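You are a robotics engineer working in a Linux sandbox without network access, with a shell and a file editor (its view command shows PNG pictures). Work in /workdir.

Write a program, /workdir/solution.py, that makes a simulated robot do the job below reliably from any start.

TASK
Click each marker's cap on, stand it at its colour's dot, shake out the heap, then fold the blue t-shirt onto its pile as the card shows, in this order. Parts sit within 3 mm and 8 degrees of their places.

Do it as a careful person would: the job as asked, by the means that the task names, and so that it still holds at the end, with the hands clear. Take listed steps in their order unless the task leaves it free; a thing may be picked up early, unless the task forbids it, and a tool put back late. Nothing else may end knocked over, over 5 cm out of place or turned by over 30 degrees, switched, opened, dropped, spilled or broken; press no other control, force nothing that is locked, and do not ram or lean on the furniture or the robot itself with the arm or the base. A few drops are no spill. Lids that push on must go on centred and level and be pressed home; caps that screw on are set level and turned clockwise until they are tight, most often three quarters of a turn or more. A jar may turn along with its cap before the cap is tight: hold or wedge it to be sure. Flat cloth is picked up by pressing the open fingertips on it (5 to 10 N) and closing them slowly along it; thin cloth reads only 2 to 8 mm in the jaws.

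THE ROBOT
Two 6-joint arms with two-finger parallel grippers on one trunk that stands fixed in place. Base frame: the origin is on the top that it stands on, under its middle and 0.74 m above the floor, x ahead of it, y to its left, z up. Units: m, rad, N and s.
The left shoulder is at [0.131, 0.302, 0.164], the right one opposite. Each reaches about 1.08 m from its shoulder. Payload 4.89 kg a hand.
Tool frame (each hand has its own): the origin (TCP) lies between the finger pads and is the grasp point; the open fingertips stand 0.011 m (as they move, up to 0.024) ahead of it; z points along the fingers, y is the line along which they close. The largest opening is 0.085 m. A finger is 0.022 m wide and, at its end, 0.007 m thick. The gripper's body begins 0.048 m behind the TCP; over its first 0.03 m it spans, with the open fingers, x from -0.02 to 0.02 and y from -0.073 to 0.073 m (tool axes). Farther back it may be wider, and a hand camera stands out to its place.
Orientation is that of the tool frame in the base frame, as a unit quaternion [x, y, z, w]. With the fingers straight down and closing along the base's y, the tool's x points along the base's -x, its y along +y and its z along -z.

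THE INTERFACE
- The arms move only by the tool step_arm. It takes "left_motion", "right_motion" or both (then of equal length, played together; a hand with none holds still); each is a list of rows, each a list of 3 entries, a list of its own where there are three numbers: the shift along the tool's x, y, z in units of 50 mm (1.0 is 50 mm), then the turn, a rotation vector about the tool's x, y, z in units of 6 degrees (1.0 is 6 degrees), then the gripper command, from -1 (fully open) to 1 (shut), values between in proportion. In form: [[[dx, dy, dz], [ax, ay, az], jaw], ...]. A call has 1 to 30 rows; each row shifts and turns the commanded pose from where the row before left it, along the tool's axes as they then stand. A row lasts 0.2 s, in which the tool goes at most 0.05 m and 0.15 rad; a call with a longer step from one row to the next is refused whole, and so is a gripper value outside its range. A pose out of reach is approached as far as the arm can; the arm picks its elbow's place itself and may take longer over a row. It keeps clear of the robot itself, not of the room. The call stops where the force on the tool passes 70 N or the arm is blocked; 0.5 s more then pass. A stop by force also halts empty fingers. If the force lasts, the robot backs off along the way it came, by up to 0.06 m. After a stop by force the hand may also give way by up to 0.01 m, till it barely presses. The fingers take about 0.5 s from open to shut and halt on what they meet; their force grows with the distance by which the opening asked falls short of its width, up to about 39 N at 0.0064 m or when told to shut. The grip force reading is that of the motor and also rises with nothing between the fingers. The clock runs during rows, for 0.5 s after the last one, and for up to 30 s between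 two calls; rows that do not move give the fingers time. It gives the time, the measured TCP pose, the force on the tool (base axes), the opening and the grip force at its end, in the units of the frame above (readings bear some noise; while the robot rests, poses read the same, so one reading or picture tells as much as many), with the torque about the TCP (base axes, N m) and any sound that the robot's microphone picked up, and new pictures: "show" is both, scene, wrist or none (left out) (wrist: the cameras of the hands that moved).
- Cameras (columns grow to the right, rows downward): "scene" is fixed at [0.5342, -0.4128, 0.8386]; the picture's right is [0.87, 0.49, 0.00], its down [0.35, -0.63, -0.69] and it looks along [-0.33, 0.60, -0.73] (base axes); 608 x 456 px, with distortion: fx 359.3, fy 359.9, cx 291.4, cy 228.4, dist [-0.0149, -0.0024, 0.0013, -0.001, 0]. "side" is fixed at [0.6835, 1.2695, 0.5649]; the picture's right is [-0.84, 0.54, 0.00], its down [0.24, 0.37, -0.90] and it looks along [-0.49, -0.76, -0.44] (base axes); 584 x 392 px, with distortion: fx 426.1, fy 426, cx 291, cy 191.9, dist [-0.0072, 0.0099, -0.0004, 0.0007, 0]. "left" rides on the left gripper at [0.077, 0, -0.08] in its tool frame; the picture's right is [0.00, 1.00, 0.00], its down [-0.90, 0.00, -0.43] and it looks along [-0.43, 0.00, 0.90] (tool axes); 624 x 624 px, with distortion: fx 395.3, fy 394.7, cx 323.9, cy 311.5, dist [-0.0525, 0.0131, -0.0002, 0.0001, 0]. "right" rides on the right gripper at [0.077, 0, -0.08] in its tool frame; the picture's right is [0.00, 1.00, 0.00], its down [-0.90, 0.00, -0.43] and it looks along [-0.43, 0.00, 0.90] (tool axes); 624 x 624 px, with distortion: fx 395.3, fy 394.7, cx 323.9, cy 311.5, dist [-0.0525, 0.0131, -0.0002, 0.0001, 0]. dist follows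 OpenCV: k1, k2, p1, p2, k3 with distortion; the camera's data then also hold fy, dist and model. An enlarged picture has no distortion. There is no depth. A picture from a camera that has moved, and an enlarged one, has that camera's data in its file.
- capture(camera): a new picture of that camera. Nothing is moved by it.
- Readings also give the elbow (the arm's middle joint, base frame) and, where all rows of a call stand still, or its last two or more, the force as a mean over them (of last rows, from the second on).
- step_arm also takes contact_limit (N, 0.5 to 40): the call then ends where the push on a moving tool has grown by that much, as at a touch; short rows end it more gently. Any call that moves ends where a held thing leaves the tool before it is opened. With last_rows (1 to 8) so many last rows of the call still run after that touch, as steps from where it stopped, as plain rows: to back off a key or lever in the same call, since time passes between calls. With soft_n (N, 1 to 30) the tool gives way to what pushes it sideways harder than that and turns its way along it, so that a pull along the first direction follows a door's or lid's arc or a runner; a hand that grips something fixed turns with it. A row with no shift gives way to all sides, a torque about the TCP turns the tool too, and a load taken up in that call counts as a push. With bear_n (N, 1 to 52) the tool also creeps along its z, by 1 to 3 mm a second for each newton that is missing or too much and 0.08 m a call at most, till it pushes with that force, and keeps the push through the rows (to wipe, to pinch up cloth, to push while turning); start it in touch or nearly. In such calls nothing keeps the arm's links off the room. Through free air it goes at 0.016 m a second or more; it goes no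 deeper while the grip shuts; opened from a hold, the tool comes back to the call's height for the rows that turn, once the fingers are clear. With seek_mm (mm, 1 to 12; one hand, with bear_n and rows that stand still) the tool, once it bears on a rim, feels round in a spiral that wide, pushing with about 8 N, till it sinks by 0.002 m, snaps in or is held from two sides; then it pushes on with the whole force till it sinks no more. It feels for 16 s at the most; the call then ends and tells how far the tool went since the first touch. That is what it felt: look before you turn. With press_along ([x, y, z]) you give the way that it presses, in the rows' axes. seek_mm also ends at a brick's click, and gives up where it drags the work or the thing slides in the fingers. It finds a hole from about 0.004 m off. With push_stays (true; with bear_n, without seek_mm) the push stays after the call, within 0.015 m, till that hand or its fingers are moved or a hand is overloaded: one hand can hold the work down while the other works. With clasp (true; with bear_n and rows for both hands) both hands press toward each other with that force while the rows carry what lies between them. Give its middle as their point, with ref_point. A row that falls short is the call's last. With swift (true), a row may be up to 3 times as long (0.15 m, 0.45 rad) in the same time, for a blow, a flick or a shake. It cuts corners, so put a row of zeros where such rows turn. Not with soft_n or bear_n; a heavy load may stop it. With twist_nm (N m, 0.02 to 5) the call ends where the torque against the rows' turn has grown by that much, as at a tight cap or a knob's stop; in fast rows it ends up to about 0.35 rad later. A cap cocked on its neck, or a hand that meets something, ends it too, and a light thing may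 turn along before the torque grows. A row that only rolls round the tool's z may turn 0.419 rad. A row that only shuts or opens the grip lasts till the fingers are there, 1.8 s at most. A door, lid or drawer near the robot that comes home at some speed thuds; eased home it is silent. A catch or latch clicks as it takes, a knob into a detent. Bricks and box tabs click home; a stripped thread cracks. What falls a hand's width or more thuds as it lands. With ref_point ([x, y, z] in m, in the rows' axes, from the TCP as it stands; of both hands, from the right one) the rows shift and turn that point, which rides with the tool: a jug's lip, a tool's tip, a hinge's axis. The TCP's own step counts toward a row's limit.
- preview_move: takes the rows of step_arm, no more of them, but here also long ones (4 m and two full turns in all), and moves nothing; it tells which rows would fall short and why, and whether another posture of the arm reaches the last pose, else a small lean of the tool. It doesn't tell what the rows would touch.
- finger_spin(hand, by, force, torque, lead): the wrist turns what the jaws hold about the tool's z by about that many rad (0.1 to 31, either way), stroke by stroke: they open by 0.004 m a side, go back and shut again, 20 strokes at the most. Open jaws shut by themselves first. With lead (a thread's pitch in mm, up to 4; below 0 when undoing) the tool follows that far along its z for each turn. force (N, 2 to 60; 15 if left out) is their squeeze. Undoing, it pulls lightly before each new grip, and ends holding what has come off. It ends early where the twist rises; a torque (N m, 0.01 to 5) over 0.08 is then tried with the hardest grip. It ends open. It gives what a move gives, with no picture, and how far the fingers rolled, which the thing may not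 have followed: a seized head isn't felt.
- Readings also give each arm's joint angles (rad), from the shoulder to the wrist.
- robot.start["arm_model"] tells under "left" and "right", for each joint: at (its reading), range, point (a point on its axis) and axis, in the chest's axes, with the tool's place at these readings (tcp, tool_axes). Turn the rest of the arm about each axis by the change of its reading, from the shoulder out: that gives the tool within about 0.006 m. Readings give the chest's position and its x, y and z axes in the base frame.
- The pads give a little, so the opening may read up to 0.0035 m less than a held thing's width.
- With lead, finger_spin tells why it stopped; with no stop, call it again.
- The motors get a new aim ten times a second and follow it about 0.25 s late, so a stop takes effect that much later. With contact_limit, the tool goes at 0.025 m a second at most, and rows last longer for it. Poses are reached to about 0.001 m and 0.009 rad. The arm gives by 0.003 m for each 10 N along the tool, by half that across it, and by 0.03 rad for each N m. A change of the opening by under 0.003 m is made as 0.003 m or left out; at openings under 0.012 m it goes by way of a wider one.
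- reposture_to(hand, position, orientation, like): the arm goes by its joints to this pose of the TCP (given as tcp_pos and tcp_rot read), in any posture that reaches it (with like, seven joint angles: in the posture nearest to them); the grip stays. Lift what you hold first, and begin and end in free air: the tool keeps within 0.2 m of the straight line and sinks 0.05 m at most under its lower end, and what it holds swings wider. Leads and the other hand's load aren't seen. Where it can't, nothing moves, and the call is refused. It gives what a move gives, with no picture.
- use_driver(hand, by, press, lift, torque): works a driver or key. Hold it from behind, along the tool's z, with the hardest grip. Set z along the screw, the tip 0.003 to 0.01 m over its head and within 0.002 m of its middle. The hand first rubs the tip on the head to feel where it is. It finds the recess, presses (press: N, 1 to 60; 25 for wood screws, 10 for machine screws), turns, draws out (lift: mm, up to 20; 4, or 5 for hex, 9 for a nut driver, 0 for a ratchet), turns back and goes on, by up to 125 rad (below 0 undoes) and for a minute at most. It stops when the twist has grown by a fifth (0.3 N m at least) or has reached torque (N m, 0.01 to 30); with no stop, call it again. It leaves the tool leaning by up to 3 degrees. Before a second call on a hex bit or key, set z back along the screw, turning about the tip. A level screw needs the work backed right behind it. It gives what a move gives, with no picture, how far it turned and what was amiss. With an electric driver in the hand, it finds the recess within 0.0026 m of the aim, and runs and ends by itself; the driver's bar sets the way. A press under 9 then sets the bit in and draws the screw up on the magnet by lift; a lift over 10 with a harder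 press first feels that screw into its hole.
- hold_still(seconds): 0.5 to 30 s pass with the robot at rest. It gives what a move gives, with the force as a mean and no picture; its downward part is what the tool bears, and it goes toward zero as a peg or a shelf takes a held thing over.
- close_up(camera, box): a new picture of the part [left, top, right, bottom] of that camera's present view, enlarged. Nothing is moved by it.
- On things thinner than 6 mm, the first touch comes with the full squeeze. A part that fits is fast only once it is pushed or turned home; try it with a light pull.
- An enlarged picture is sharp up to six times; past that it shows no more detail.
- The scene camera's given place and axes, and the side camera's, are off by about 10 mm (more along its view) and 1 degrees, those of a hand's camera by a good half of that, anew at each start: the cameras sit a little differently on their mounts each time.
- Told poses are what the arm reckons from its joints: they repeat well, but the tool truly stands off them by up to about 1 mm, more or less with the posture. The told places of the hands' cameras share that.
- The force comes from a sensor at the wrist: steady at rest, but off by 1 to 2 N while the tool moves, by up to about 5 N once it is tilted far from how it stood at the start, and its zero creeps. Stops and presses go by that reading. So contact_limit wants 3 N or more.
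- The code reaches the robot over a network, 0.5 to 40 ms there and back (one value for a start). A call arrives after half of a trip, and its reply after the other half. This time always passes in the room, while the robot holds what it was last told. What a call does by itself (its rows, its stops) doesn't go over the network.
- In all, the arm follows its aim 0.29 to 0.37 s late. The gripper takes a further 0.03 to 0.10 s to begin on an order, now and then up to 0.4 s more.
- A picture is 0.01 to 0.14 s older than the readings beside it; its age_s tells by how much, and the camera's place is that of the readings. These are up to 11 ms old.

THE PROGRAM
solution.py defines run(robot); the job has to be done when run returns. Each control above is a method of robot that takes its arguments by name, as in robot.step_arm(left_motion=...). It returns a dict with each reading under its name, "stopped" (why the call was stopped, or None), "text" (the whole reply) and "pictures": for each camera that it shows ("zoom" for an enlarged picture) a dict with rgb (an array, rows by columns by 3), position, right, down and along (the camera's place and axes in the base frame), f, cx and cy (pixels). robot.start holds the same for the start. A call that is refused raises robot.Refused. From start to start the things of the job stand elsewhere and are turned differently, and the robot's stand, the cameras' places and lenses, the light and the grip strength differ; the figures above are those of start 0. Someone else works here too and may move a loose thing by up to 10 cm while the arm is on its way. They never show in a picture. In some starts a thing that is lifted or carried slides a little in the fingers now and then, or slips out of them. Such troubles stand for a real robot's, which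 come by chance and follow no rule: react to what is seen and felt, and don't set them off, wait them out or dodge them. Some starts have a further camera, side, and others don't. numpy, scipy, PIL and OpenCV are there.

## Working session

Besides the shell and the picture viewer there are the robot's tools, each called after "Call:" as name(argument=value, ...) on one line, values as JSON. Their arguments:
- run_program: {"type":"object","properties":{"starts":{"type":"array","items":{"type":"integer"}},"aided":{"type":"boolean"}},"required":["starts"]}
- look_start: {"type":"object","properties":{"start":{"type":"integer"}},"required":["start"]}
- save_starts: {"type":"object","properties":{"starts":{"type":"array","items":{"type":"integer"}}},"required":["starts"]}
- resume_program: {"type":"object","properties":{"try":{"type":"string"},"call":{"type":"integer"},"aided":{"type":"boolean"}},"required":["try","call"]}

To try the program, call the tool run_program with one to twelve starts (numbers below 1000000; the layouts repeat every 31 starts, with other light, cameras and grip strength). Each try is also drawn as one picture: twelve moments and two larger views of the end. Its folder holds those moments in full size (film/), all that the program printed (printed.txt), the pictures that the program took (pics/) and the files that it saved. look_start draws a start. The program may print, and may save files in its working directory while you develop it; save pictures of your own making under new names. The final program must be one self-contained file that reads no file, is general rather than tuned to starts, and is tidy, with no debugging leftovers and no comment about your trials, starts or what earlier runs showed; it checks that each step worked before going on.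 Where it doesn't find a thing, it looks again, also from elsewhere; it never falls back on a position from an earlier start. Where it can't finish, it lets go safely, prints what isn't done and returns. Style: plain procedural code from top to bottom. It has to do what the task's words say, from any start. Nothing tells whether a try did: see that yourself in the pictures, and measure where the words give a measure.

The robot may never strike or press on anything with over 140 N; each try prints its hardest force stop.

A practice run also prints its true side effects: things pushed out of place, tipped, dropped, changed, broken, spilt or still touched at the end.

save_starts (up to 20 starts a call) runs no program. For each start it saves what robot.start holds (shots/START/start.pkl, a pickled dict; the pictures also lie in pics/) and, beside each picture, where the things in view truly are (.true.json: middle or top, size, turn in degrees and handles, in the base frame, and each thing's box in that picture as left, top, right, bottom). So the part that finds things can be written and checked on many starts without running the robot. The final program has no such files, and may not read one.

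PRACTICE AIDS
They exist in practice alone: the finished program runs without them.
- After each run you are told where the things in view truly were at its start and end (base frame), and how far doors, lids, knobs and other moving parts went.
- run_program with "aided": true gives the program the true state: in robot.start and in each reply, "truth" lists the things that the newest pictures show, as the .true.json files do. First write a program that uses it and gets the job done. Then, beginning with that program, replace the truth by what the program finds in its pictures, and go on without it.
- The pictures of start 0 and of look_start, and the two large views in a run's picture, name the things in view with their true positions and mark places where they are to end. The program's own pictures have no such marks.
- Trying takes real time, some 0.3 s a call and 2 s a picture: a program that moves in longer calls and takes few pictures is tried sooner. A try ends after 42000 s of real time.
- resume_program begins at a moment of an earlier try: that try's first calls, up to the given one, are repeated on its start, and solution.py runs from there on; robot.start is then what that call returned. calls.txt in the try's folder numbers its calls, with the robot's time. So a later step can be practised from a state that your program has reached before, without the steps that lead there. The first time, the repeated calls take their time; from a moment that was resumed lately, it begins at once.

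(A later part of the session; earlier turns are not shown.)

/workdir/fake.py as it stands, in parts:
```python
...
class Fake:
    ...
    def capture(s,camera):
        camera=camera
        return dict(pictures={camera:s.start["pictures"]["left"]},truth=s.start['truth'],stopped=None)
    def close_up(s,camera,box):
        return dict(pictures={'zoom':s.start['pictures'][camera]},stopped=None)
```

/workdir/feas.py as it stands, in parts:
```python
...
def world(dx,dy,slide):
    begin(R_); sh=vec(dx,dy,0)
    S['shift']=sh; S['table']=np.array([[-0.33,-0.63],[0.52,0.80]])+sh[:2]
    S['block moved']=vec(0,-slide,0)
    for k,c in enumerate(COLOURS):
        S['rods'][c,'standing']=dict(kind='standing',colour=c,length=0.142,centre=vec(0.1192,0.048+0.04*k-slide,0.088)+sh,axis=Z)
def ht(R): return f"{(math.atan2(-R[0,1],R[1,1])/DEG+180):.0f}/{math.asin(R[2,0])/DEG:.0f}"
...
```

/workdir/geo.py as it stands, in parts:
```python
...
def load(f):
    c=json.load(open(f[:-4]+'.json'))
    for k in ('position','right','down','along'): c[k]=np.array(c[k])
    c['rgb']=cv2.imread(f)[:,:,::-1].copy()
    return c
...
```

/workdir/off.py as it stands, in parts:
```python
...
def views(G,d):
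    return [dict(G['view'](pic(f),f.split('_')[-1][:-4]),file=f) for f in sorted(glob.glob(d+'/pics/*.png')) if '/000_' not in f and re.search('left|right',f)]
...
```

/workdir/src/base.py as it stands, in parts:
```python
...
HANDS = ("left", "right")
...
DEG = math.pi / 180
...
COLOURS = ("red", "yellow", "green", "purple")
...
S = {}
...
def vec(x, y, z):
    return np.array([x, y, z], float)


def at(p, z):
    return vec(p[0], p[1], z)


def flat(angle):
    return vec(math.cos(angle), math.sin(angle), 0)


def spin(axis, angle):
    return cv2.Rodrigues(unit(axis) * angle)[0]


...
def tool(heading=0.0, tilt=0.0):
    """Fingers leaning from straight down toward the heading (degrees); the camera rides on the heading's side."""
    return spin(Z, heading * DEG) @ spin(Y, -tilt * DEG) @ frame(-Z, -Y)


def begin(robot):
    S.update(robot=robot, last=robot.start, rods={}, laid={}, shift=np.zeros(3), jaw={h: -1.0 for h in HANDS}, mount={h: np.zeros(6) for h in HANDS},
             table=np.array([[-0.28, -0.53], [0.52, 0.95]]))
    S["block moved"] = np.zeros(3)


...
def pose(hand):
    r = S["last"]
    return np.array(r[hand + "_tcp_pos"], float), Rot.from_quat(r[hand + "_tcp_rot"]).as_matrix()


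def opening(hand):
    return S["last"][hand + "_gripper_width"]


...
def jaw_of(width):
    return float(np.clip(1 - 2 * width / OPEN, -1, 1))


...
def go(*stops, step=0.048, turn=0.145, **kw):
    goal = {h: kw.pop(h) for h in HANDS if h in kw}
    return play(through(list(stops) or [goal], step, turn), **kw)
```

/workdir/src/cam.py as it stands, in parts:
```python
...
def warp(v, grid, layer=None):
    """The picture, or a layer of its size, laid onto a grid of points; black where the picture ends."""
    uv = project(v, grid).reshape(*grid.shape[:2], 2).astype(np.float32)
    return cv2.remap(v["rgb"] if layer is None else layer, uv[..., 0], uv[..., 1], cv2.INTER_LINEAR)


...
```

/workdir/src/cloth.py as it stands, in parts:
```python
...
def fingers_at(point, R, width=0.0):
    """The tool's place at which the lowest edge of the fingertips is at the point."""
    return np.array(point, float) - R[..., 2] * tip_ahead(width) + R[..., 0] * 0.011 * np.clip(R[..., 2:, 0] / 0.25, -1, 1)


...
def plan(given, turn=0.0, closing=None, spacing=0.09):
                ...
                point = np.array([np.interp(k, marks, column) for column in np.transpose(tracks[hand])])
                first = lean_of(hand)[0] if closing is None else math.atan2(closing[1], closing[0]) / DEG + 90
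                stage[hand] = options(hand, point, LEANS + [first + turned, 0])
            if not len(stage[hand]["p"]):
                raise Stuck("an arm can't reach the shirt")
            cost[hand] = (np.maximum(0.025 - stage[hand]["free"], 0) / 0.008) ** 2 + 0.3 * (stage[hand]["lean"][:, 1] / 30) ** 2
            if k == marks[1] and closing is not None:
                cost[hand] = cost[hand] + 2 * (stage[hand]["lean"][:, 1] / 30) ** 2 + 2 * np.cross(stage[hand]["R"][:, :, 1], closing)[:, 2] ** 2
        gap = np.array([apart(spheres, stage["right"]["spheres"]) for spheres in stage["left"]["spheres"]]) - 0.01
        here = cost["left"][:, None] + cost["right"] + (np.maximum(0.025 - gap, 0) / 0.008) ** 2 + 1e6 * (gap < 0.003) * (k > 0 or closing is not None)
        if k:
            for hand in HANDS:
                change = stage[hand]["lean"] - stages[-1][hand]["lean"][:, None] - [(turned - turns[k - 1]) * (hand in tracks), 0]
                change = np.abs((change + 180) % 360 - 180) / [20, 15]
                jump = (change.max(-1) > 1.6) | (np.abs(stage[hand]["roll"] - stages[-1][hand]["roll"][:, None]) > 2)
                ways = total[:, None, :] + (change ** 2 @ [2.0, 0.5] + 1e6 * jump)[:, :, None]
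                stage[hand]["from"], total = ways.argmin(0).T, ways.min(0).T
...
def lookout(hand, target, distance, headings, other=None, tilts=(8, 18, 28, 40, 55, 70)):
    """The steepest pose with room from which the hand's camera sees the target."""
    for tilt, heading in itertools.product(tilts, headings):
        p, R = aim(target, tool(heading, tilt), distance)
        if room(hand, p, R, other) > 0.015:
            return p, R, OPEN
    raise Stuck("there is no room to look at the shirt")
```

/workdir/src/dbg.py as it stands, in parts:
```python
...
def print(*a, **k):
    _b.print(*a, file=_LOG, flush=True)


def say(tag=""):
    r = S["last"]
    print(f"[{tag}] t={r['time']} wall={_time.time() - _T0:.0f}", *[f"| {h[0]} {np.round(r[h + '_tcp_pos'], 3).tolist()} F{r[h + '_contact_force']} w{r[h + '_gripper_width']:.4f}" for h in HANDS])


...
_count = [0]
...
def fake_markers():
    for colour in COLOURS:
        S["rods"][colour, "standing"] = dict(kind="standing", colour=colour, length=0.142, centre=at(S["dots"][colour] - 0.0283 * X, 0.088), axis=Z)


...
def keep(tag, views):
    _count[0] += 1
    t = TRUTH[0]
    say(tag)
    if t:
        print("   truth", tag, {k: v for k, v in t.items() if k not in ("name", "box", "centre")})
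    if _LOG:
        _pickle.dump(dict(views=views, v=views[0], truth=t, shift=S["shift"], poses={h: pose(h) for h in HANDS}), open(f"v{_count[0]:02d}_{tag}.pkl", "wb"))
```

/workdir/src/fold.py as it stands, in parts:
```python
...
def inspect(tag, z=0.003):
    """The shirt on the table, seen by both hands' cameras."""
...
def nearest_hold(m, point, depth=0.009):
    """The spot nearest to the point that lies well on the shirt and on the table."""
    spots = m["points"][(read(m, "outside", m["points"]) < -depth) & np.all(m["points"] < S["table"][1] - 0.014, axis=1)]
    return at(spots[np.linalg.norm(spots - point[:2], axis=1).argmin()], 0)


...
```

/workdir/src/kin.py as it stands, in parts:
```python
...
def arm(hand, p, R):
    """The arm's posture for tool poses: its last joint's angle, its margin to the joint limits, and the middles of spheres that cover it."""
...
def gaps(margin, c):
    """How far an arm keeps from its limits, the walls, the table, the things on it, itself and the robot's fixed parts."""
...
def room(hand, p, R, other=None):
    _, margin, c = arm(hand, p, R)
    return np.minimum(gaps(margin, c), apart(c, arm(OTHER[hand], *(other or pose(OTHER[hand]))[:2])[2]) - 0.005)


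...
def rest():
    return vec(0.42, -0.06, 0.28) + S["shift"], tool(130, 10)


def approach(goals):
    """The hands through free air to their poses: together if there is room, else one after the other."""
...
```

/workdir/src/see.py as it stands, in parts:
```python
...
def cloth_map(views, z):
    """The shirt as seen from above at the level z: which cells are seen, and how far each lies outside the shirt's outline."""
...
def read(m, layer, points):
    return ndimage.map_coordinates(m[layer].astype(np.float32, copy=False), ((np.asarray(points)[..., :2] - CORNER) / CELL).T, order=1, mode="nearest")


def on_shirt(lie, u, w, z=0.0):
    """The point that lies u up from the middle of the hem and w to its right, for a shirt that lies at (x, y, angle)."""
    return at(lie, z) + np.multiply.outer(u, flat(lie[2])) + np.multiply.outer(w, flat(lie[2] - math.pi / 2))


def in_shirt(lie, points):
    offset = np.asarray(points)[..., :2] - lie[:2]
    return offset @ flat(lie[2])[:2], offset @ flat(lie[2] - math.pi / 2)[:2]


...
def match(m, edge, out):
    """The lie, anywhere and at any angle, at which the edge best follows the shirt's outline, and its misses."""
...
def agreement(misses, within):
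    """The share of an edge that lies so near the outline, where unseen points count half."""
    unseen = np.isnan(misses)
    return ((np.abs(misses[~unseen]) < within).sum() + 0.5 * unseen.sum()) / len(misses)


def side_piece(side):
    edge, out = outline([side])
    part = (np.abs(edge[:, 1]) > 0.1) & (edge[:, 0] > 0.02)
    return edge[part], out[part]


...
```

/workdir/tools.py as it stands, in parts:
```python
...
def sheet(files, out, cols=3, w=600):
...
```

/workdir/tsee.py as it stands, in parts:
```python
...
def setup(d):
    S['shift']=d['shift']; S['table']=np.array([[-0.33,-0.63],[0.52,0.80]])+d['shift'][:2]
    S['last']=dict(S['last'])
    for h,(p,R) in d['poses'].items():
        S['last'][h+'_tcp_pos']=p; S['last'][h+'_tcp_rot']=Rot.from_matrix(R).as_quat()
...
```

```bash
cd /workdir && sed -i 's/for spheres in stage\["left"\]\["spheres"\]\]) - 0.01/for spheres in stage["left"]["spheres"]]) - 0.005/' src/cloth.py && ls runs/015_start33 runs/015_start33/pics && cut -c1-220 runs/015_start33/log.txt | grep -v '##' | head -60; cut -c1-90 runs/015_start33/calls.txt | tail -50
```

```text
runs/015_start33:
calls.txt
film
film.png
log.txt
pics
printed.txt
solution.py
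v01_heap.pkl
v02_hang.pkl
v03_tail.pkl
v04_diag.pkl
v05_flat.pkl
v06_one.pkl
v07_strip.pkl

runs/015_start33/pics:
000_left.json
000_left.png
000_right.json
000_right.png
000_scene.json
000_scene.png
000_side.json
000_side.png
003_right.json
003_right.png
005_right.json
005_right.png
008_right.json
008_right.png
010_right.json
010_right.png
012_right.json
012_right.png
016_left.json
016_left.png
019_left.json
019_left.png
021_left.json
021_left.png
023_left.json
023_left.png
027_left.json
027_left.png
037_right.json
037_right.png
041_right.json
041_right.png
055_left.json
055_left.png
058_right.json
058_right.png
072_left.json
072_left.png
076_right.json
076_right.png
088_left.json
088_left.png
090_right.json
090_right.png
099_left.json
099_left.png
101_right.json
101_right.png
[heap] t=31.9 wall=42 | l [0.106, 1.013, 0.234] F[0.0, 0.0, -0.3] w0.0852 | r [0.47, -0.01, 0.28] F[0.0, -1.4, 1.2] w0.0852
   truth heap {'corners': [[0.209, 0.979, -0.034], [0.179, 1.112, -0.033], [0.028, 1.056, -0.03], [0.037, 0.908, -0.036]], 'top_z': 0.088, 'own_corners': [[0.102, 0.932, -0.038], [0.088, 1.009, -0.039], [0.21, 1.023, -0.
[pressed] t=37.1 wall=84 | l [0.041, 0.926, -0.014] F[2.1, -1.0, 13.3] w0.0412 | r [0.47, -0.01, 0.28] F[-0.1, -1.4, 1.0] w0.0852
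[pinch left [ 0.041  0.927 -0.036] [290.  -1.] cost 1] t=38.6 wall=126 | l [0.041, 0.927, -0.012] F[3.5, 0.8, 24.6] w0.0032 | r [0.47, -0.011, 0.281] F[0.0, -1.6, 1.1] w0.0852
[hang] t=53.9 wall=338 | l [0.416, 0.442, 0.685] F[-0.2, -0.8, -1.1] w0.0032 | r [0.312, 0.046, 0.379] F[-6.2, -3.1, 6.5] w0.0852
   truth hang {'corners': [[0.499, 0.407, 0.249], [0.436, 0.543, 0.363], [0.355, 0.525, 0.579], [0.41, 0.374, 0.339]], 'top_z': 0.682, 'own_corners': [[0.329, 0.443, 0.413], [0.493, 0.42, 0.224], [0.384, 0.486, 0.22], [0
hang length 0.41800000000000026
[tail] t=61.8 wall=451 | l [0.304, 0.736, 0.112] F[0.0, 0.0, 0.1] w0.0032 | r [0.412, 0.381, 0.26] F[-0.3, -0.9, 1.1] w0.0852
   truth tail {'corners': [[0.56, 0.429, 0.008], [0.313, 0.787, 0.014], [0.263, 0.729, 0.027], [0.416, 0.411, 0.012]], 'top_z': 0.105, 'own_corners': [[0.31, 0.539, 0.002], [0.543, 0.417, 0.002], [0.417, 0.426, 0.001], [
[pressed] t=65.2 wall=503 | l [0.304, 0.736, 0.112] F[-0.1, 0.1, 0.1] w0.0032 | r [0.543, 0.432, 0.026] F[-1.7, -2.5, 9.5] w0.0404
[pinch right [0.542 0.433 0.002] [70. 31.] cost 5] t=66.8 wall=526 | l [0.304, 0.736, 0.112] F[0.0, -0.5, -0.3] w0.0032 | r [0.541, 0.431, 0.028] F[-1.0, 1.4, 13.0] w0.0036
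stopped: stopped in row 11 (left hand): the force on the tool changed by as much as was asked; the commanded pose now lies on the row's line, as far along as the tool got
span 0.42245447983607903
[diag] t=88.7 wall=789 | l [0.049, 0.748, 0.382] F[0.3, 0.3, 0.1] w0.0852 | r [0.381, 0.314, 0.374] F[-0.6, -1.9, 2.0] w0.0848
   truth diag {'corners': [[0.556, 0.625, 0.006], [0.253, 0.792, 0.002], [0.09, 0.617, 0.006], [0.388, 0.285, 0.017]], 'top_z': 0.035, 'own_corners': [[0.368, 0.546, 0.002], [0.387, 0.294, 0.017], [0.549, 0.632, 0.007], 
diag [0.236 0.306 1.426] 1 1.0 0.002012 goal [0.399 0.34  1.85 ]
[pressed] t=98.1 wall=817 | l [0.543, 0.623, 0.025] F[-0.7, -0.6, 9.3] w0.0356 | r [0.386, 0.3, 0.025] F[-1.9, -0.7, 7.2] w0.0360
[pinch left [0.542 0.623 0.002] [90.  0.] right [0.386 0.302 0.002] [70.  0.] cost 3] t=99.0 wall=833 | l [0.542, 0.623, 0.026] F[-2.7, 1.1, 17.1] w0.0023 | r [0.386, 0.302, 0.026] F[-3.5, 0.7, 13.0] w0.0040
[flat] t=122.9 wall=993 | l [-0.04, 0.781, 0.339] F[0.0, 0.2, -0.6] w0.0852 | r [0.381, 0.314, 0.375] F[-0.5, -1.5, 1.8] w0.0852
   truth flat {'corners': [[0.572, 0.726, 0.009], [0.217, 0.769, 0.002], [0.231, 0.31, 0.017], [0.509, 0.336, 0.01]], 'top_z': 0.032, 'own_corners': [[0.509, 0.336, 0.01], [0.265, 0.317, 0.016], [0.043, 0.612, 0.008], [0
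flat [0.383 0.311 1.799] 0.5526315789473685 0.0
[pressed] t=137.3 wall=1011 | l [0.058, 0.6, 0.027] F[0.2, -0.5, 7.3] w0.0356 | r [0.232, 0.319, 0.029] F[-0.2, -0.6, 11.6] w0.0360
[pinch left [0.056 0.599 0.002] [283.  30.] right [0.237 0.318 0.004] [343. -15.] cost 10] t=138.9 wall=1023 | l [0.056, 0.601, 0.028] F[3.7, 1.7, 18.1] w0.0060 | r [0.232, 0.319, 0.03] F[-0.6, 2.3, 19.8] w0.0029
[one] t=153.7 wall=1074 | l [0.05, 0.746, 0.381] F[0.1, -0.1, -0.4] w0.0852 | r [0.382, 0.315, 0.374] F[-0.3, -1.8, 2.1] w0.0852
   truth one {'corners': [[0.506, 0.336, 0.01], [0.552, 0.729, 0.009], [0.188, 0.741, 0.006], [0.289, 0.318, 0.01]], 'top_z': 0.032, 'own_corners': [[0.506, 0.336, 0.01], [0.354, 0.329, 0.017], [0.349, 0.671, 0.026], [0.
one [0.348 0.32  1.718] 0.8090909090909091
[pressed] t=162.6 wall=1085 | l [0.546, 0.71, 0.025] F[-0.8, -1.3, 7.1] w0.0356 | r [0.494, 0.357, 0.026] F[-0.1, -1.3, 7.4] w0.0356
[pinch left [0.546 0.71  0.002] [99. -0.] right [0.493 0.357 0.003] [98.  0.] cost 0] t=164.3 wall=1101 | l [0.546, 0.71, 0.026] F[-1.6, -0.4, 14.2] w0.0032 | r [0.493, 0.357, 0.027] F[-3.6, 0.6, 13.9] w0.0029
[strip] t=178.0 wall=1155 | l [0.054, 0.745, 0.384] F[0.1, 0.4, -0.6] w0.0852 | r [0.382, 0.305, 0.373] F[-0.5, -1.8, 2.1] w0.0852
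   truth strip {'corners': [[0.447, 0.34, 0.011], [0.377, 0.778, 0.006], [0.202, 0.753, 0.007], [0.288, 0.316, 0.01]], 'top_z': 0.032, 'own_corners': [[0.393, 0.321, 0.007], [0.354, 0.325, 0.014], [0.35, 0.669, 0.021], [
strip [0.355 0.318 1.744] 0.48947368421052634
[pressed] t=184.6 wall=1161 | l [0.174, 0.543, 0.217] F[0.2, 0.2, -1.1] w0.0356 | r [0.437, 0.348, 0.067] F[-0.4, -0.9, 2.1] w0.0352
[pinch left [0.175 0.546 0.193] [243.   8.] right [0.437 0.344 0.042] [90. 15.] cost 10] t=185.5 wall=1162 | l [0.174, 0.543, 0.217] F[0.4, 0.3, -0.9] w0.0000 | r [0.437, 0.348, 0.067] F[-0.6, -1.1, 2.0] w0.0000
CRASH Traceback (most recent call last):
  File "solution.py", line 1331, in run
    lie = fold_hem(m, lie)
  File "solution.py", line 1267, in fold_hem
    *legs, lift = pinch(tracks, closing=flat(lie[2]), width=V["width"])
                  ~~~~~^^^^^^^^^^^^^^^^^^^^^^^^^^^^^^^^^^^^^^^^^^^^^^^^
  File "solution.py", line 1005, in pinch
    raise Stuck("the fingers didn't get hold of the shirt")
<run_path>.Stuck: the fingers didn't get hold of the shirt

[end] t=185.5 wall=1162 | l [0.174, 0.543, 0.217] F[0.4, 0.3, -0.9] w0.0000 | r [0.437, 0.348, 0.067] F[-0.6, -1.1, 2.0] w0.0000
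35 65.2 s step_arm
36 66.8 s step_arm
37 70.6 s step_arm
38 73.3 s step_arm
39 74.2 s step_arm
40 76.1 s step_arm
41 81.6 s step_arm
42 83.1 s step_arm
43 86.2 s step_arm
44 86.2 s capture
45 88.7 s step_arm
46 88.7 s capture
47 90.9 s step_arm
48 92.8 s step_arm
49 98.1 s step_arm
50 99.0 s step_arm
51 102.5 s step_arm
52 104.4 s step_arm
53 111.5 s step_arm
54 113.0 s step_arm
55 115.7 s step_arm
56 117.3 s step_arm
57 117.3 s capture
58 120.6 s step_arm
59 122.9 s step_arm
60 122.9 s capture
61 125.2 s step_arm
62 131.9 s step_arm
63 134.4 s step_arm
64 137.3 s step_arm
65 138.9 s step_arm
66 142.6 s step_arm
67 144.1 s step_arm
68 150.4 s step_arm
69 150.4 s capture
70 153.7 s step_arm
71 153.7 s capture
72 161.1 s step_arm
73 162.6 s step_arm
74 164.3 s step_arm
75 168.0 s step_arm
76 169.7 s step_arm
77 174.8 s step_arm
78 174.8 s capture
79 178.0 s step_arm
80 178.0 s capture
81 180.2 s step_arm
82 182.1 s step_arm
83 184.6 s step_arm
84 185.5 s step_arm
```

```bash
cd /workdir && cat tsee.py && python tsee.py 'runs/015_start33/v0[4567]*.pkl' 'runs/015_start34/v0[456]*.pkl'
```

```text
import sys, pickle, numpy as np, time, glob, cv2
from tools import sheet
G={}
exec(''.join(open('src/'+f).read() for f in ['base.py','kin.py','cam.py','rods.py','markers.py','cloth.py','see.py']),G)
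globals().update(G)
np.set_printoptions(precision=3,suppress=True,linewidth=200)
class R_: start=pickle.load(open('shots/0/start.pkl','rb'))
begin(R_)
def setup(d):
    S['shift']=d['shift']; S['table']=np.array([[-0.33,-0.63],[0.52,0.80]])+d['shift'][:2]
    S['last']=dict(S['last'])
    for h,(p,R) in d['poses'].items():
        S['last'][h+'_tcp_pos']=p; S['last'][h+'_tcp_rot']=Rot.from_matrix(R).as_quat()
def draw(m,marks=(),text='',box=None):
    im=np.ascontiguousarray(m['rgb'][:,:,::-1]); im[(np.abs(m['outside'])<0.0012)&m['seen']]=(255,255,255)
    for pts,col in marks:
        for p in np.reshape(pts,(-1,3)): cv2.circle(im,tuple(((p[:2]-CORNER)/CELL).round().astype(int)[::-1].tolist()),1,col,-1)
    lo=((np.array(box or [-0.1,0.18])+[0,S['shift'][1]]-CORNER)/CELL).astype(int)
    im=im[lo[0]:lo[0]+360,lo[1]:lo[1]+340].copy()
    for k,t in enumerate(text.split('\n')): cv2.putText(im,t,(3,13+14*k),0,0.42,(0,255,255),1)
    return im
if __name__=='__main__':
    ims=[]
    for f in [f for a in sys.argv[1:] for f in sorted(glob.glob(a))]:
        d=pickle.load(open(f,'rb')); setup(d)
        views=d.get('views') or [dict(d['v'],hidden=hidden_in(d['v'],True))]
        t=time.time(); m=cloth_map(views,0.003); t1=time.time()
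        if m is None: print(f,'none'); continue
        res=[(match(m,*side_piece(s)),s) for s in (1,-1)]
        (lie,miss),s=max(res,key=lambda r:agreement(r[0][1],0.008))
        e=outline([1,-1])[0]; l2,m2=refine(m,lie,e)
        txt=f"{f[5:].replace('start','')[:-4]} s{s} {[round(agreement(r[0][1],0.008),2) for r in res]}\nflat {agreement(m2,0.012):.2f} print {print_area(m)*1e4:.0f} ang {lie[2]/DEG:.0f}"
        print(txt.replace('\n',' '),f'{t1-t:.1f} {time.time()-t1:.1f}')
        ims.append(draw(m,[(on_shirt(lie,*e.T),(0,0,255))],txt))
    sheet(ims,'tmp/a.png',4,340)
015_33/v04_diag s1 [np.float64(1.0), np.float64(0.59)] flat 0.57 print 20 ang 82 0.2 0.4
015_33/v05_flat s-1 [np.float64(0.67), np.float64(0.83)] flat 0.55 print 0 ang 106 0.2 0.4
015_33/v06_one s1 [np.float64(0.92), np.float64(0.59)] flat 0.46 print 0 ang 99 0.2 0.4
015_33/v07_strip s-1 [np.float64(0.51), np.float64(0.56)] flat 0.24 print 0 ang 69 0.2 0.3
015_34/v04_diag s1 [np.float64(1.0), np.float64(0.62)] flat 0.63 print 20 ang 82 0.2 0.4
015_34/v05_flat s-1 [np.float64(0.67), np.float64(0.86)] flat 0.48 print 0 ang 104 0.2 0.3
```

View /workdir/tmp/a.png

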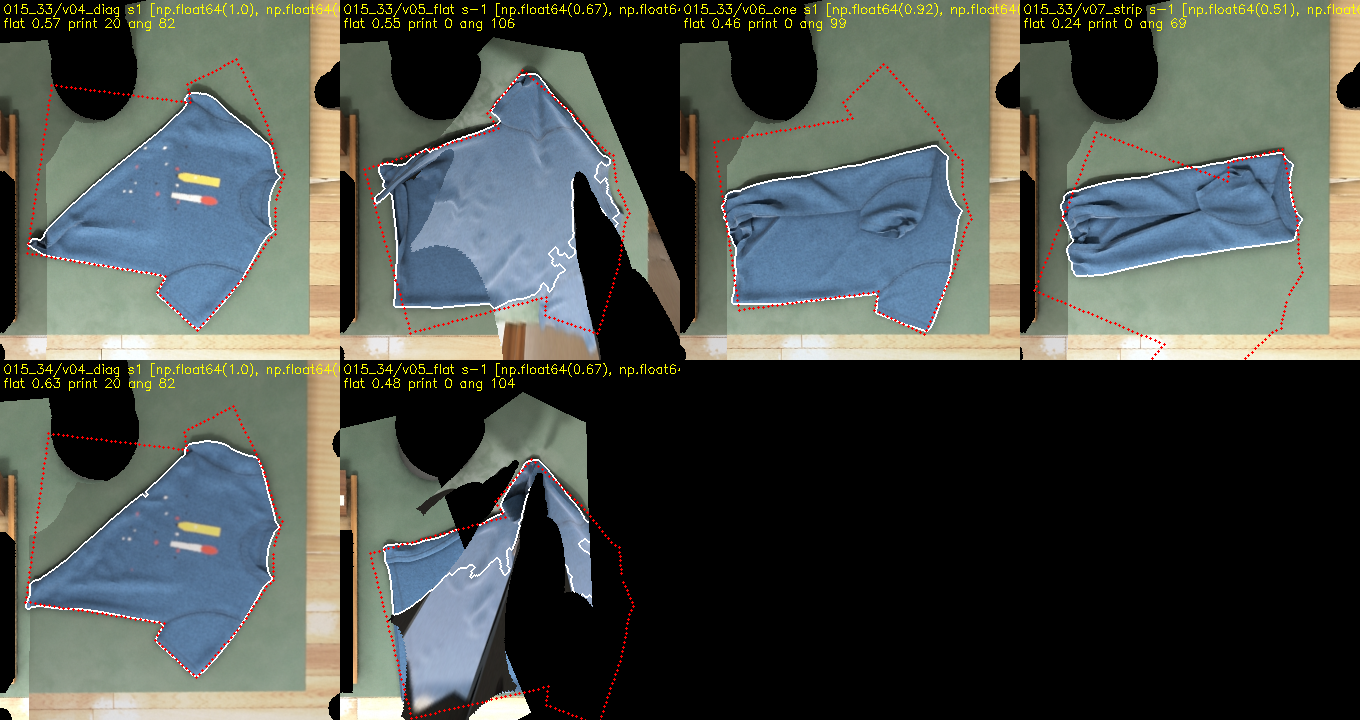

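```bash
cd /workdir && cat >> src/dbg.py <<'E'


def resume_setup(path):
    d = _pickle.load(open("/workdir/runs/" + path, "rb"))
    S["shift"] = d["shift"]
    S["table"] = np.array([[-0.33, -0.63], [0.52, 0.80]]) + S["shift"][:2]
    for v in d["views"]:
        place, axes = v["told"]
        S["mount"][v["hand"]] = np.r_[axes.T @ (v["place"] - place), cv2.Rodrigues(axes.T @ v["axes"])[0].ravel()]
    S["mount"].update(d.get("mount", {}))
    S["dots"] = {c: vec(0.1475, 0.048 + 0.04 * k, 0.049) + S["shift"] for k, c in enumerate(COLOURS)}
    fake_markers()
    pretend_slid()
    for h in HANDS:
        S["jaw"][h] = 1.0 if opening(h) < 0.012 else jaw_of(opening(h))


def pretend_slid():
    S["block moved"] = -Y * max(0, S["shift"][1] - 0.01 - S["shift"][0] / 3)
    for rod in S["rods"].values():
        rod["centre"] = rod["centre"] + S["block moved"]


_FILM = []


def film(tag, cams=HANDS, box=(130, 190, 520, 580)):
    if not _LOG:
        return
    for c in cams:
        if c in HANDS:
            im = S["robot"].capture(camera=c)["pictures"][c]["rgb"][box[1]:box[3], box[0]:box[2]]
        else:
            im = S["robot"].close_up(camera=c[0], box=list(c[1]))["pictures"]["zoom"]["rgb"]
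        im = cv2.resize(np.ascontiguousarray(im[:, :, ::-1]), (260, 260), interpolation=cv2.INTER_AREA)
        cv2.putText(im, f"{tag} {c[0]}"[:30], (3, 14), 0, 0.45, (0, 255, 255), 1)
        _FILM.append(im)
    n = 6
    rows = _FILM + [np.zeros_like(_FILM[0])] * (-len(_FILM) % n)
    cv2.imwrite("sheet.png", np.vstack([np.hstack(rows[i:i + n]) for i in range(0, len(rows), n)]))
E
python - <<'E'
s=open('/workdir/src/dbg.py').read()
s=s.replace('shift=S["shift"], poses={h: pose(h) for h in HANDS}), open(f"v{_count[0]:02d}_{tag}.pkl", "wb"))\n\n\ndef resume','shift=S["shift"], mount=S["mount"], poses={h: pose(h) for h in HANDS}), open(f"v{_count[0]:02d}_{tag}.pkl", "wb"))\n\n\ndef resume')
open('/workdir/src/dbg.py','w').write(s)
E
cat > aside.py <<'E'
from feas import *
exec(open('src/see.py').read())
for dx,dy,sl in [(0,0,0),(0,.1,.09),(.05,.05,.025),(0,-.1,0),(0,-.05,0)]:
    world(dx,dy,sl)
    out=[]
    for A in [(vec(-0.04,0.78,0.34),tool(250,0)),(vec(-0.05,0.85,0.34),tool(250,0)),(vec(0.0,0.9,0.34),tool(250,0)),(vec(0.1,0.95,0.34),tool(250,0)),(vec(-.1,0.9,0.3),tool(250,0)),(vec(0.3,1.0,0.3),tool(250,0))]:
        try:
            p,R,_=lookout("right", vec(0.31, 0.38, 0) + S["shift"], 0.48, (100, 120, 80, 140), A)
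            out.append(f"{ht(R)} {room('left',*A,(p,R)):.3f}")
        except Stuck: out.append('no')
    p,R,_=lookout("left", vec(0.31, 0.53, 0) + S["shift"], 0.62, (270, 300, 240, 330), rest())
    print(dx,dy,out,'left',ht(R),p)
E
python aside.py
```

```text
0 0 ['100/28 0.071', '100/18 0.065', '80/8 0.017', '100/8 0.021', '100/8 0.058', '100/8 0.023'] left 270/8 [0.31  0.577 0.53 ]
0 0.1 ['120/28 0.035', '100/28 0.068', '100/18 0.020', '100/18 0.027', '100/18 0.061', '100/18 0.022'] left 270/8 [0.31  0.677 0.53 ]
0.05 0.05 ['120/18 0.026', '100/18 0.065', '100/18 0.069', '100/18 0.069', '100/18 0.069', '100/18 0.070'] left 270/8 [0.36  0.627 0.53 ]
0 -0.1 ['100/18 0.071', '100/8 0.068', '100/8 0.069', '100/8 0.069', '100/8 0.069', '100/8 0.070'] left 270/8 [0.31  0.477 0.53 ]
0 -0.05 ['100/18 0.047', '100/8 0.028', '100/8 0.044', '100/8 0.053', '100/8 0.069', '100/8 0.065'] left 270/8 [0.31  0.527 0.53 ]
```

```bash
cd /workdir && sed -i 's/^ASIDE = .*/ASIDE = (vec(-0.1, 0.9, 0.3), tool(250, 0), OPEN)/' src/fold.py && cat > src/e1.py <<'E'


def run(robot):
    begin(robot)
    try:
        resume_setup("015_start33/v05_flat.pkl")
        m = inspect("flat")
        lie, miss = match(m, *side_piece(1))
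        print("lie", lie, agreement(miss, 0.008))
        side, width = 1, 0.022
        out = flat(lie[2] - math.pi / 2)
        spots = {"right": nearest_hold(m, on_shirt(lie, 0.012, 0.19), 0.002), "left": nearest_hold(m, on_shirt(lie, 0.34, 0.28), 0.002)}
        print(spots)
        R = tool(lie[2] / DEG, 0)
        def to(points, jaw=None, turn=0, **kw):
            Q = spin(flat(lie[2]), -turn * DEG) @ R
            return {h: (p - Q[:, 2] * 0.0235, Q, *([] if jaw is None else [jaw])) for h, p in points.items()} | kw
        def up(z):
            return {h: at(p, z) for h, p in spots.items()}
        def over(across, z):
            return {h: on_shirt(lie, in_shirt(lie, p)[0], 0.105 + (in_shirt(lie, p)[1] - 0.105) * across, z * (in_shirt(lie, p)[1] - 0.105) + 0.01) for h, p in spots.items()}
        approach(to(up(0.07), width))
        go(to(up(0.012), step=0.035), to(up(-0.001), step=0.007)); say("pressed"); film("pressed")
        go(to(up(-0.001), 0.0)); say("pinched"); film("pinched")
        go(to(over(0.5, 0.7)), step=0.035); say("up"); film("up")
        go(to(over(-0.4, 0.75)), to(over(-1, 0.05)), step=0.035); say("over"); film("over")
        ends = over(-1, 0.05)
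        go(to(ends, 0.03, rows=3)); say("open"); film("open")
        go(to({h: p - 0.045 * out for h, p in ends.items()}), step=0.012); say("brush"); film("brushed")
        go(to({h: p + 0.06 * Z for h, p in ends.items()})); film("lifted")
        inspect("one")
    except Exception as e:
        import traceback
        print("CRASH", traceback.format_exc()[-700:])
E
./mk.sh base.py kin.py cam.py dbg.py rods.py markers.py cloth.py see.py fold.py e1.py
```

```text
(no output)
```

Call:
resume_program(try="015_start33", call=60, aided=true)

```text
start 33: the program ran to its end; ended at 129 s after 4 calls; force stops 0; side effects: none; picture: runs/017_start33/film.png
truly, at the start (base frame, m): red marker middle [0.39, -0.071, 0.017], turned 105.0 degrees; yellow marker middle [0.5, -0.071, 0.017], turned 105.0 degrees; green marker middle [0.335, -0.071, 0.017], turned 105.0 degrees; purple marker middle [0.445, -0.071, 0.017], turned 105.0 degrees; red marker cap middle [0.225, 0.04, 0.019], turned -49.0 degrees; yellow marker cap middle [0.143, 0.018, 0.019], turned 164.0 degrees; green marker cap middle [0.289, -0.096, 0.019], turned 138.0 degrees; purple marker cap middle [0.189, -0.084, 0.019], turned 59.0 degrees; blue t-shirt middle [0.11, 1.012, -0.005], its own corners (two of the hem, then the upper outer ends) [[0.102, 0.932, -0.038], [0.088, 1.009, -0.039], [0.21, 1.023, -0.039], [0.034, 0.956, -0.037]], the middle of its top edge [0.168, 1.102, -0.038], 17% lying open; folded blue t-shirt middle [0.4, 0.131, 0.04], turned 91.0 degrees; folded blue t-shirt middle [0.392, 0.126, 0.019], turned 89.0 degrees; class board middle [0.335, 0.048, 0.011], turned 90.0 degrees
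truly, at the end (base frame, m): red marker middle [0.39, -0.071, 0.017], turned 105.0 degrees; yellow marker middle [0.5, -0.071, 0.017], turned 105.0 degrees; green marker middle [0.335, -0.071, 0.017], turned 105.0 degrees; purple marker middle [0.445, -0.071, 0.017], turned 105.0 degrees; red marker cap middle [0.225, 0.04, 0.019], turned -49.0 degrees; yellow marker cap middle [0.143, 0.018, 0.019], turned 164.0 degrees; green marker cap middle [0.289, -0.096, 0.019], turned 138.0 degrees; purple marker cap middle [0.189, -0.084, 0.019], turned 59.0 degrees; blue t-shirt middle [0.323, 0.559, 0.004], its own corners (two of the hem, then the upper outer ends) [[0.509, 0.336, 0.01], [0.265, 0.317, 0.016], [0.043, 0.612, 0.008], [0.563, 0.735, 0.01]], the middle of its top edge [0.276, 0.768, 0.002], 91% lying open; folded blue t-shirt middle [0.4, 0.131, 0.04], turned 91.0 degrees; folded blue t-shirt middle [0.392, 0.126, 0.019], turned 89.0 degrees; marker block middle [0.177, 0.158, 0.029], turned 90.0 degrees
```

```bash
cd /workdir && cut -c1-250 runs/017_start33/log.txt; cat runs/017_start33/calls.txt | tail -8
```

```text
[flat] t=129.3 wall=811 | l [-0.1, 0.9, 0.3] F[0.0, 0.1, 0.3] w0.0852 | r [0.38, 0.314, 0.375] F[-0.1, -1.9, 1.9] w0.0852
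   truth flat {'corners': [[0.572, 0.726, 0.009], [0.217, 0.769, 0.002], [0.231, 0.31, 0.017], [0.509, 0.336, 0.01]], 'top_z': 0.032, 'own_corners': [[0.509, 0.336, 0.01], [0.265, 0.317, 0.016], [0.043, 0.612, 0.008], [0.563, 0.735, 0.01]], 'lies_ope
lie [0.353 0.329 1.696] 0.8412698412698413
{'right': array([0.508, 0.37 , 0.   ]), 'left': array([0.556, 0.702, 0.   ])}
CRASH Traceback (most recent call last):
  File "solution.py", line 1358, in run
    approach(to(up(0.07), width))
    ~~~~~~~~^^^^^^^^^^^^^^^^^^^^^
  File "solution.py", line 310, in approach
    raise Stuck("the arms find no free way")
<run_path>.Stuck: the arms find no free way

57 117.3 s capture
58 120.6 s step_arm
59 122.9 s step_arm
60 122.9 s capture
61 125.8 s step_arm
62 125.8 s capture
63 129.3 s step_arm
64 129.3 s capture
```

```bash
cd /workdir && cat > t8.py <<'E'
from feas import *
world(.05,.05,.025)
for hl in (97,277):
  for hr in (97,277):
    a=(vec(.556,.702,.0935),tool(hl,0)); b=(vec(.508,.37,.0935),tool(hr,0))
    print(hl,hr,room('left',*a,b),room('right',*b,a),arm('left',*a)[:2],arm('right',*b)[:2],gaps(*arm('right',*b)[1:]))
for t in (0,10,20,30): print(t,[round(float(gaps(*arm('right',fingers_at(vec(.508,y,.07),tool(97,t)),tool(97,t))[1:])),3) for y in (.3,.34,.37,.4,.44)])
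E
python t8.py
```

```text
97 97 0.03968763830581769 -0.1136904144041716 (np.float64(2.202666439182301), array(0.421)) (np.float64(2.3554639380439824), array(-0.227)) -0.1136904144041716
97 277 0.03968763830581769 -0.1136904144041716 (np.float64(2.202666439182301), array(0.421)) (np.float64(-0.7861287155458111), array(-0.227)) -0.1136904144041716
277 97 0.03968763830581769 -0.1136904144041716 (np.float64(-0.9389262144074926), array(0.421)) (np.float64(2.3554639380439824), array(-0.227)) -0.1136904144041716
277 277 0.03968763830581769 -0.1136904144041716 (np.float64(-0.9389262144074926), array(0.421)) (np.float64(-0.7861287155458111), array(-0.227)) -0.1136904144041716
0 [0.076, 0.075, -0.114, -0.15, -0.15]
10 [0.082, 0.079, 0.078, -0.013, -0.15]
20 [0.08, 0.083, 0.084, 0.082, -0.009]
30 [0.072, 0.082, 0.083, 0.085, 0.088]
```

```bash
cd /workdir && python - <<'E'
s=open('src/e1.py').read()
s=s.replace('''        m = inspect("flat")
''','''        m = cloth_map(_pickle.load(open("/workdir/runs/017_start33/v01_flat.pkl", "rb"))["views"], 0.003)
''')
s=s.replace('R = tool(lie[2] / DEG, 0)','R = {"left": tool(lie[2] / DEG, 0), "right": tool(lie[2] / DEG, 15)}')
s=s.replace('''            Q = spin(flat(lie[2]), -turn * DEG) @ R
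            return {h: (p - Q[:, 2] * 0.0235, Q, *([] if jaw is None else [jaw])) for h, p in points.items()} | kw''','''            return {h: (fingers_at(p, R[h]), R[h], *([] if jaw is None else [jaw])) for h, p in points.items()} | kw''')
s=s.replace("on_shirt(lie, 0.012, 0.19)","on_shirt(lie, 0.012, 0.165)")
open('src/e1.py','w').write(s)
E
./mk.sh base.py kin.py cam.py dbg.py rods.py markers.py cloth.py see.py fold.py e1.py
```

```text
(no output)
```

Call:
resume_program(try="015_start33", call=60, aided=true)

```text
start 33: the program ran to its end; ended at 150 s after 26 calls; force stops 0; side effects: none; picture: runs/018_start33/film.png
truly, at the start (base frame, m): red marker middle [0.39, -0.071, 0.017], turned 105.0 degrees; yellow marker middle [0.5, -0.071, 0.017], turned 105.0 degrees; green marker middle [0.335, -0.071, 0.017], turned 105.0 degrees; purple marker middle [0.445, -0.071, 0.017], turned 105.0 degrees; red marker cap middle [0.225, 0.04, 0.019], turned -49.0 degrees; yellow marker cap middle [0.143, 0.018, 0.019], turned 164.0 degrees; green marker cap middle [0.289, -0.096, 0.019], turned 138.0 degrees; purple marker cap middle [0.189, -0.084, 0.019], turned 59.0 degrees; blue t-shirt middle [0.11, 1.012, -0.005], its own corners (two of the hem, then the upper outer ends) [[0.102, 0.932, -0.038], [0.088, 1.009, -0.039], [0.21, 1.023, -0.039], [0.034, 0.956, -0.037]], the middle of its top edge [0.168, 1.102, -0.038], 17% lying open; folded blue t-shirt middle [0.4, 0.131, 0.04], turned 91.0 degrees; folded blue t-shirt middle [0.392, 0.126, 0.019], turned 89.0 degrees; class board middle [0.335, 0.048, 0.011], turned 90.0 degrees
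truly, at the end (base frame, m): red marker middle [0.39, -0.071, 0.017], turned 105.0 degrees; yellow marker middle [0.5, -0.071, 0.017], turned 105.0 degrees; green marker middle [0.335, -0.071, 0.017], turned 105.0 degrees; purple marker middle [0.445, -0.071, 0.017], turned 105.0 degrees; red marker cap middle [0.225, 0.04, 0.019], turned -49.0 degrees; yellow marker cap middle [0.143, 0.018, 0.019], turned 164.0 degrees; green marker cap middle [0.289, -0.096, 0.019], turned 138.0 degrees; purple marker cap middle [0.189, -0.084, 0.019], turned 59.0 degrees; blue t-shirt middle [0.299, 0.554, 0.006], its own corners (two of the hem, then the upper outer ends) [[0.388, 0.325, 0.026], [0.26, 0.309, 0.024], [0.05, 0.62, 0.008], [0.286, 0.672, 0.019]], the middle of its top edge [0.287, 0.769, 0.002], 70% lying open; folded blue t-shirt middle [0.4, 0.131, 0.04], turned 91.0 degrees; folded blue t-shirt middle [0.392, 0.126, 0.019], turned 89.0 degrees; marker block middle [0.177, 0.158, 0.029], turned 90.0 degrees
```

```bash
cd /workdir && cut -c1-200 runs/018_start33/log.txt
```

```text
lie [0.353 0.329 1.696] 0.8412698412698413
{'right': array([0.506, 0.362, 0.   ]), 'left': array([0.556, 0.702, 0.   ])}
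[pressed] t=130.6 wall=11 | l [0.556, 0.702, 0.026] F[-1.1, -0.8, 7.9] w0.0227 | r [0.505, 0.367, 0.028] F[-0.7, -2.6, 8.0] w0.0224
[pinched] t=132.2 wall=30 | l [0.556, 0.703, 0.026] F[-1.7, -0.2, 16.1] w0.0020 | r [0.505, 0.367, 0.028] F[-2.3, -0.3, 13.2] w0.0020
[up] t=133.7 wall=47 | l [0.483, 0.693, 0.127] F[0.2, 0.1, -0.5] w0.0016 | r [0.48, 0.363, 0.065] F[-0.7, -1.2, 1.3] w0.0020
[over] t=136.1 wall=74 | l [0.272, 0.665, 0.04] F[0.1, 0.7, -0.1] w0.0016 | r [0.404, 0.354, 0.038] F[-0.1, -1.1, 1.7] w0.0020
[open] t=137.4 wall=89 | l [0.272, 0.666, 0.041] F[0.1, 0.2, -0.2] w0.0296 | r [0.404, 0.354, 0.038] F[0.0, -1.3, 1.7] w0.0300
[brush] t=139.0 wall=107 | l [0.227, 0.66, 0.041] F[0.3, 0.5, -0.3] w0.0296 | r [0.359, 0.348, 0.038] F[-0.2, -1.4, 1.7] w0.0300
[one] t=149.8 wall=128 | l [-0.099, 0.9, 0.299] F[0.5, 0.1, -0.5] w0.0852 | r [0.381, 0.313, 0.374] F[-0.4, -1.6, 2.2] w0.0852
   truth one {'corners': [[0.441, 0.329, 0.006], [0.4, 0.777, 0.006], [0.053, 0.628, 0.002], [0.234, 0.3, 0.011]], 'top_z': 0.032, 'own_corners': [[0.388, 0.325, 0.026], [0.26, 0.309, 0.024], [0.05, 0
```

View /workdir/runs/018_start33/sheet.png

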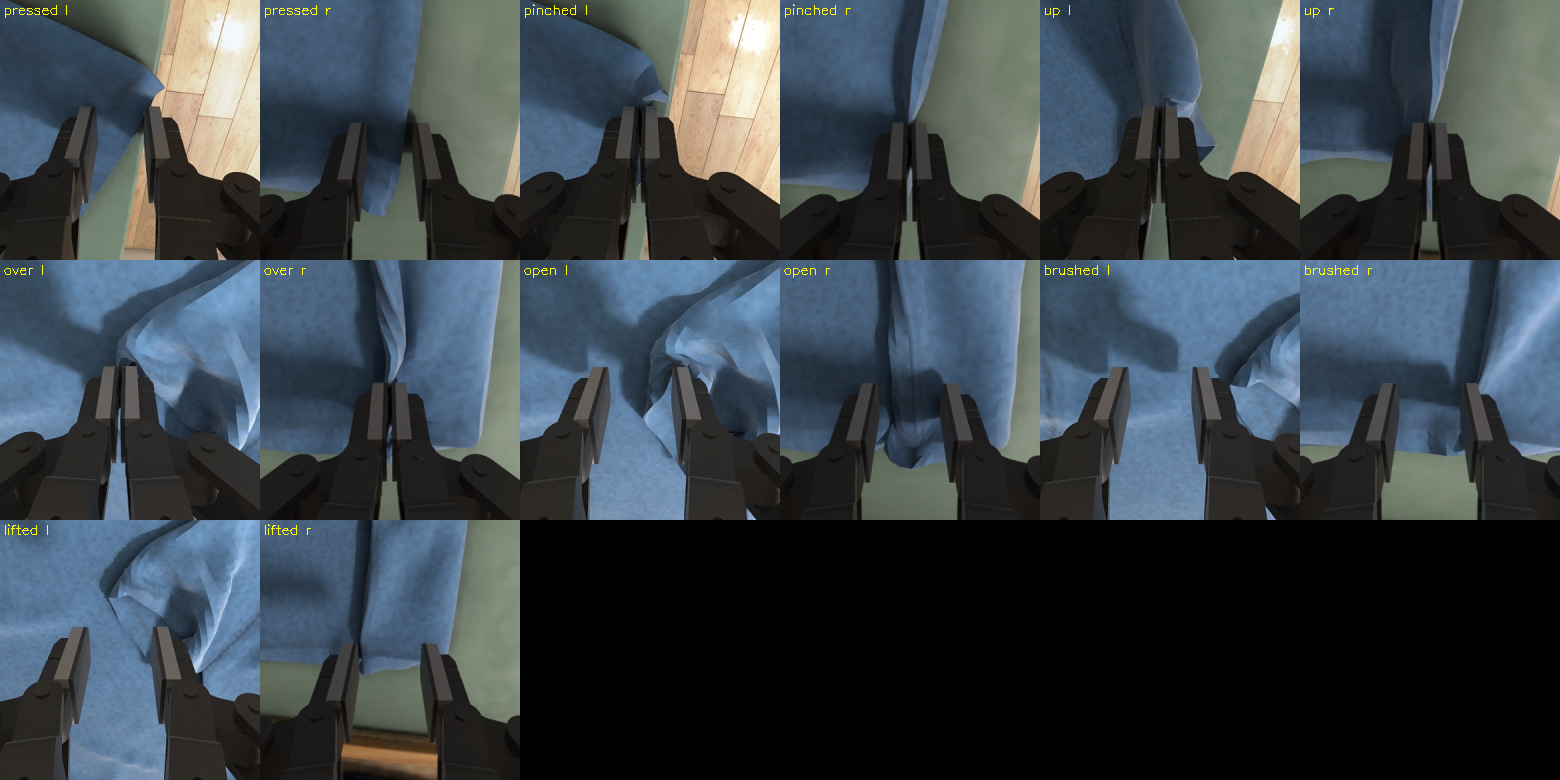

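```bash
cd /workdir && cat > top.py <<'E'
"""top views of kept pictures: top.py [-z] glob..."""
from tsee import *
args=sys.argv[1:]; zoom=1.0
if args[0].startswith('-'): zoom=float(args.pop(0)[1:])
ims=[]
for f in [f for a in args for f in sorted(glob.glob('runs/'+a+'.pkl'))]:
    d=pickle.load(open(f,'rb')); setup(d); views=d['views']
    m=cloth_map(views[::-1],0.005)
    if m is None: continue
    c=(m['points'].min(0)+m['points'].max(0))/2; half=max(np.ptp(m['points'],axis=0).max()/2+0.03,0.17)
    n=int(390*zoom); g=np.dstack([*np.meshgrid(c[0]+np.linspace(-half,half,n),c[1]+np.linspace(-half,half,n),indexing='ij'),np.full((n,n),0.06 if 'pile' in f else 0.005)])
    im=np.zeros((n,n,3),np.uint8)
    for v in views:
        ok=warp(v,g,255-255*v['hidden'])==255; im[ok]=warp(v,g)[ok]
    im=np.ascontiguousarray(im[:,:,::-1]); t=d['truth'] or {}
    r=cv2.minAreaRect((m['points']*1000).astype(np.float32))
    for k,s in enumerate([f[5:-4].replace('start',''),f"top {t.get('top_z')} open {t.get('lies_open')} {min(r[1]):.0f}x{max(r[1]):.0f}"]): cv2.putText(im,s,(3,13+14*k),0,0.42,(0,255,255),1)
    ims.append(im)
sheet(ims,'tmp/a.png',min(len(ims),max(1,int(4/zoom))),int(390*zoom))
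E
python top.py -1.6 '018*/v*'
```

```text
(no output)
```

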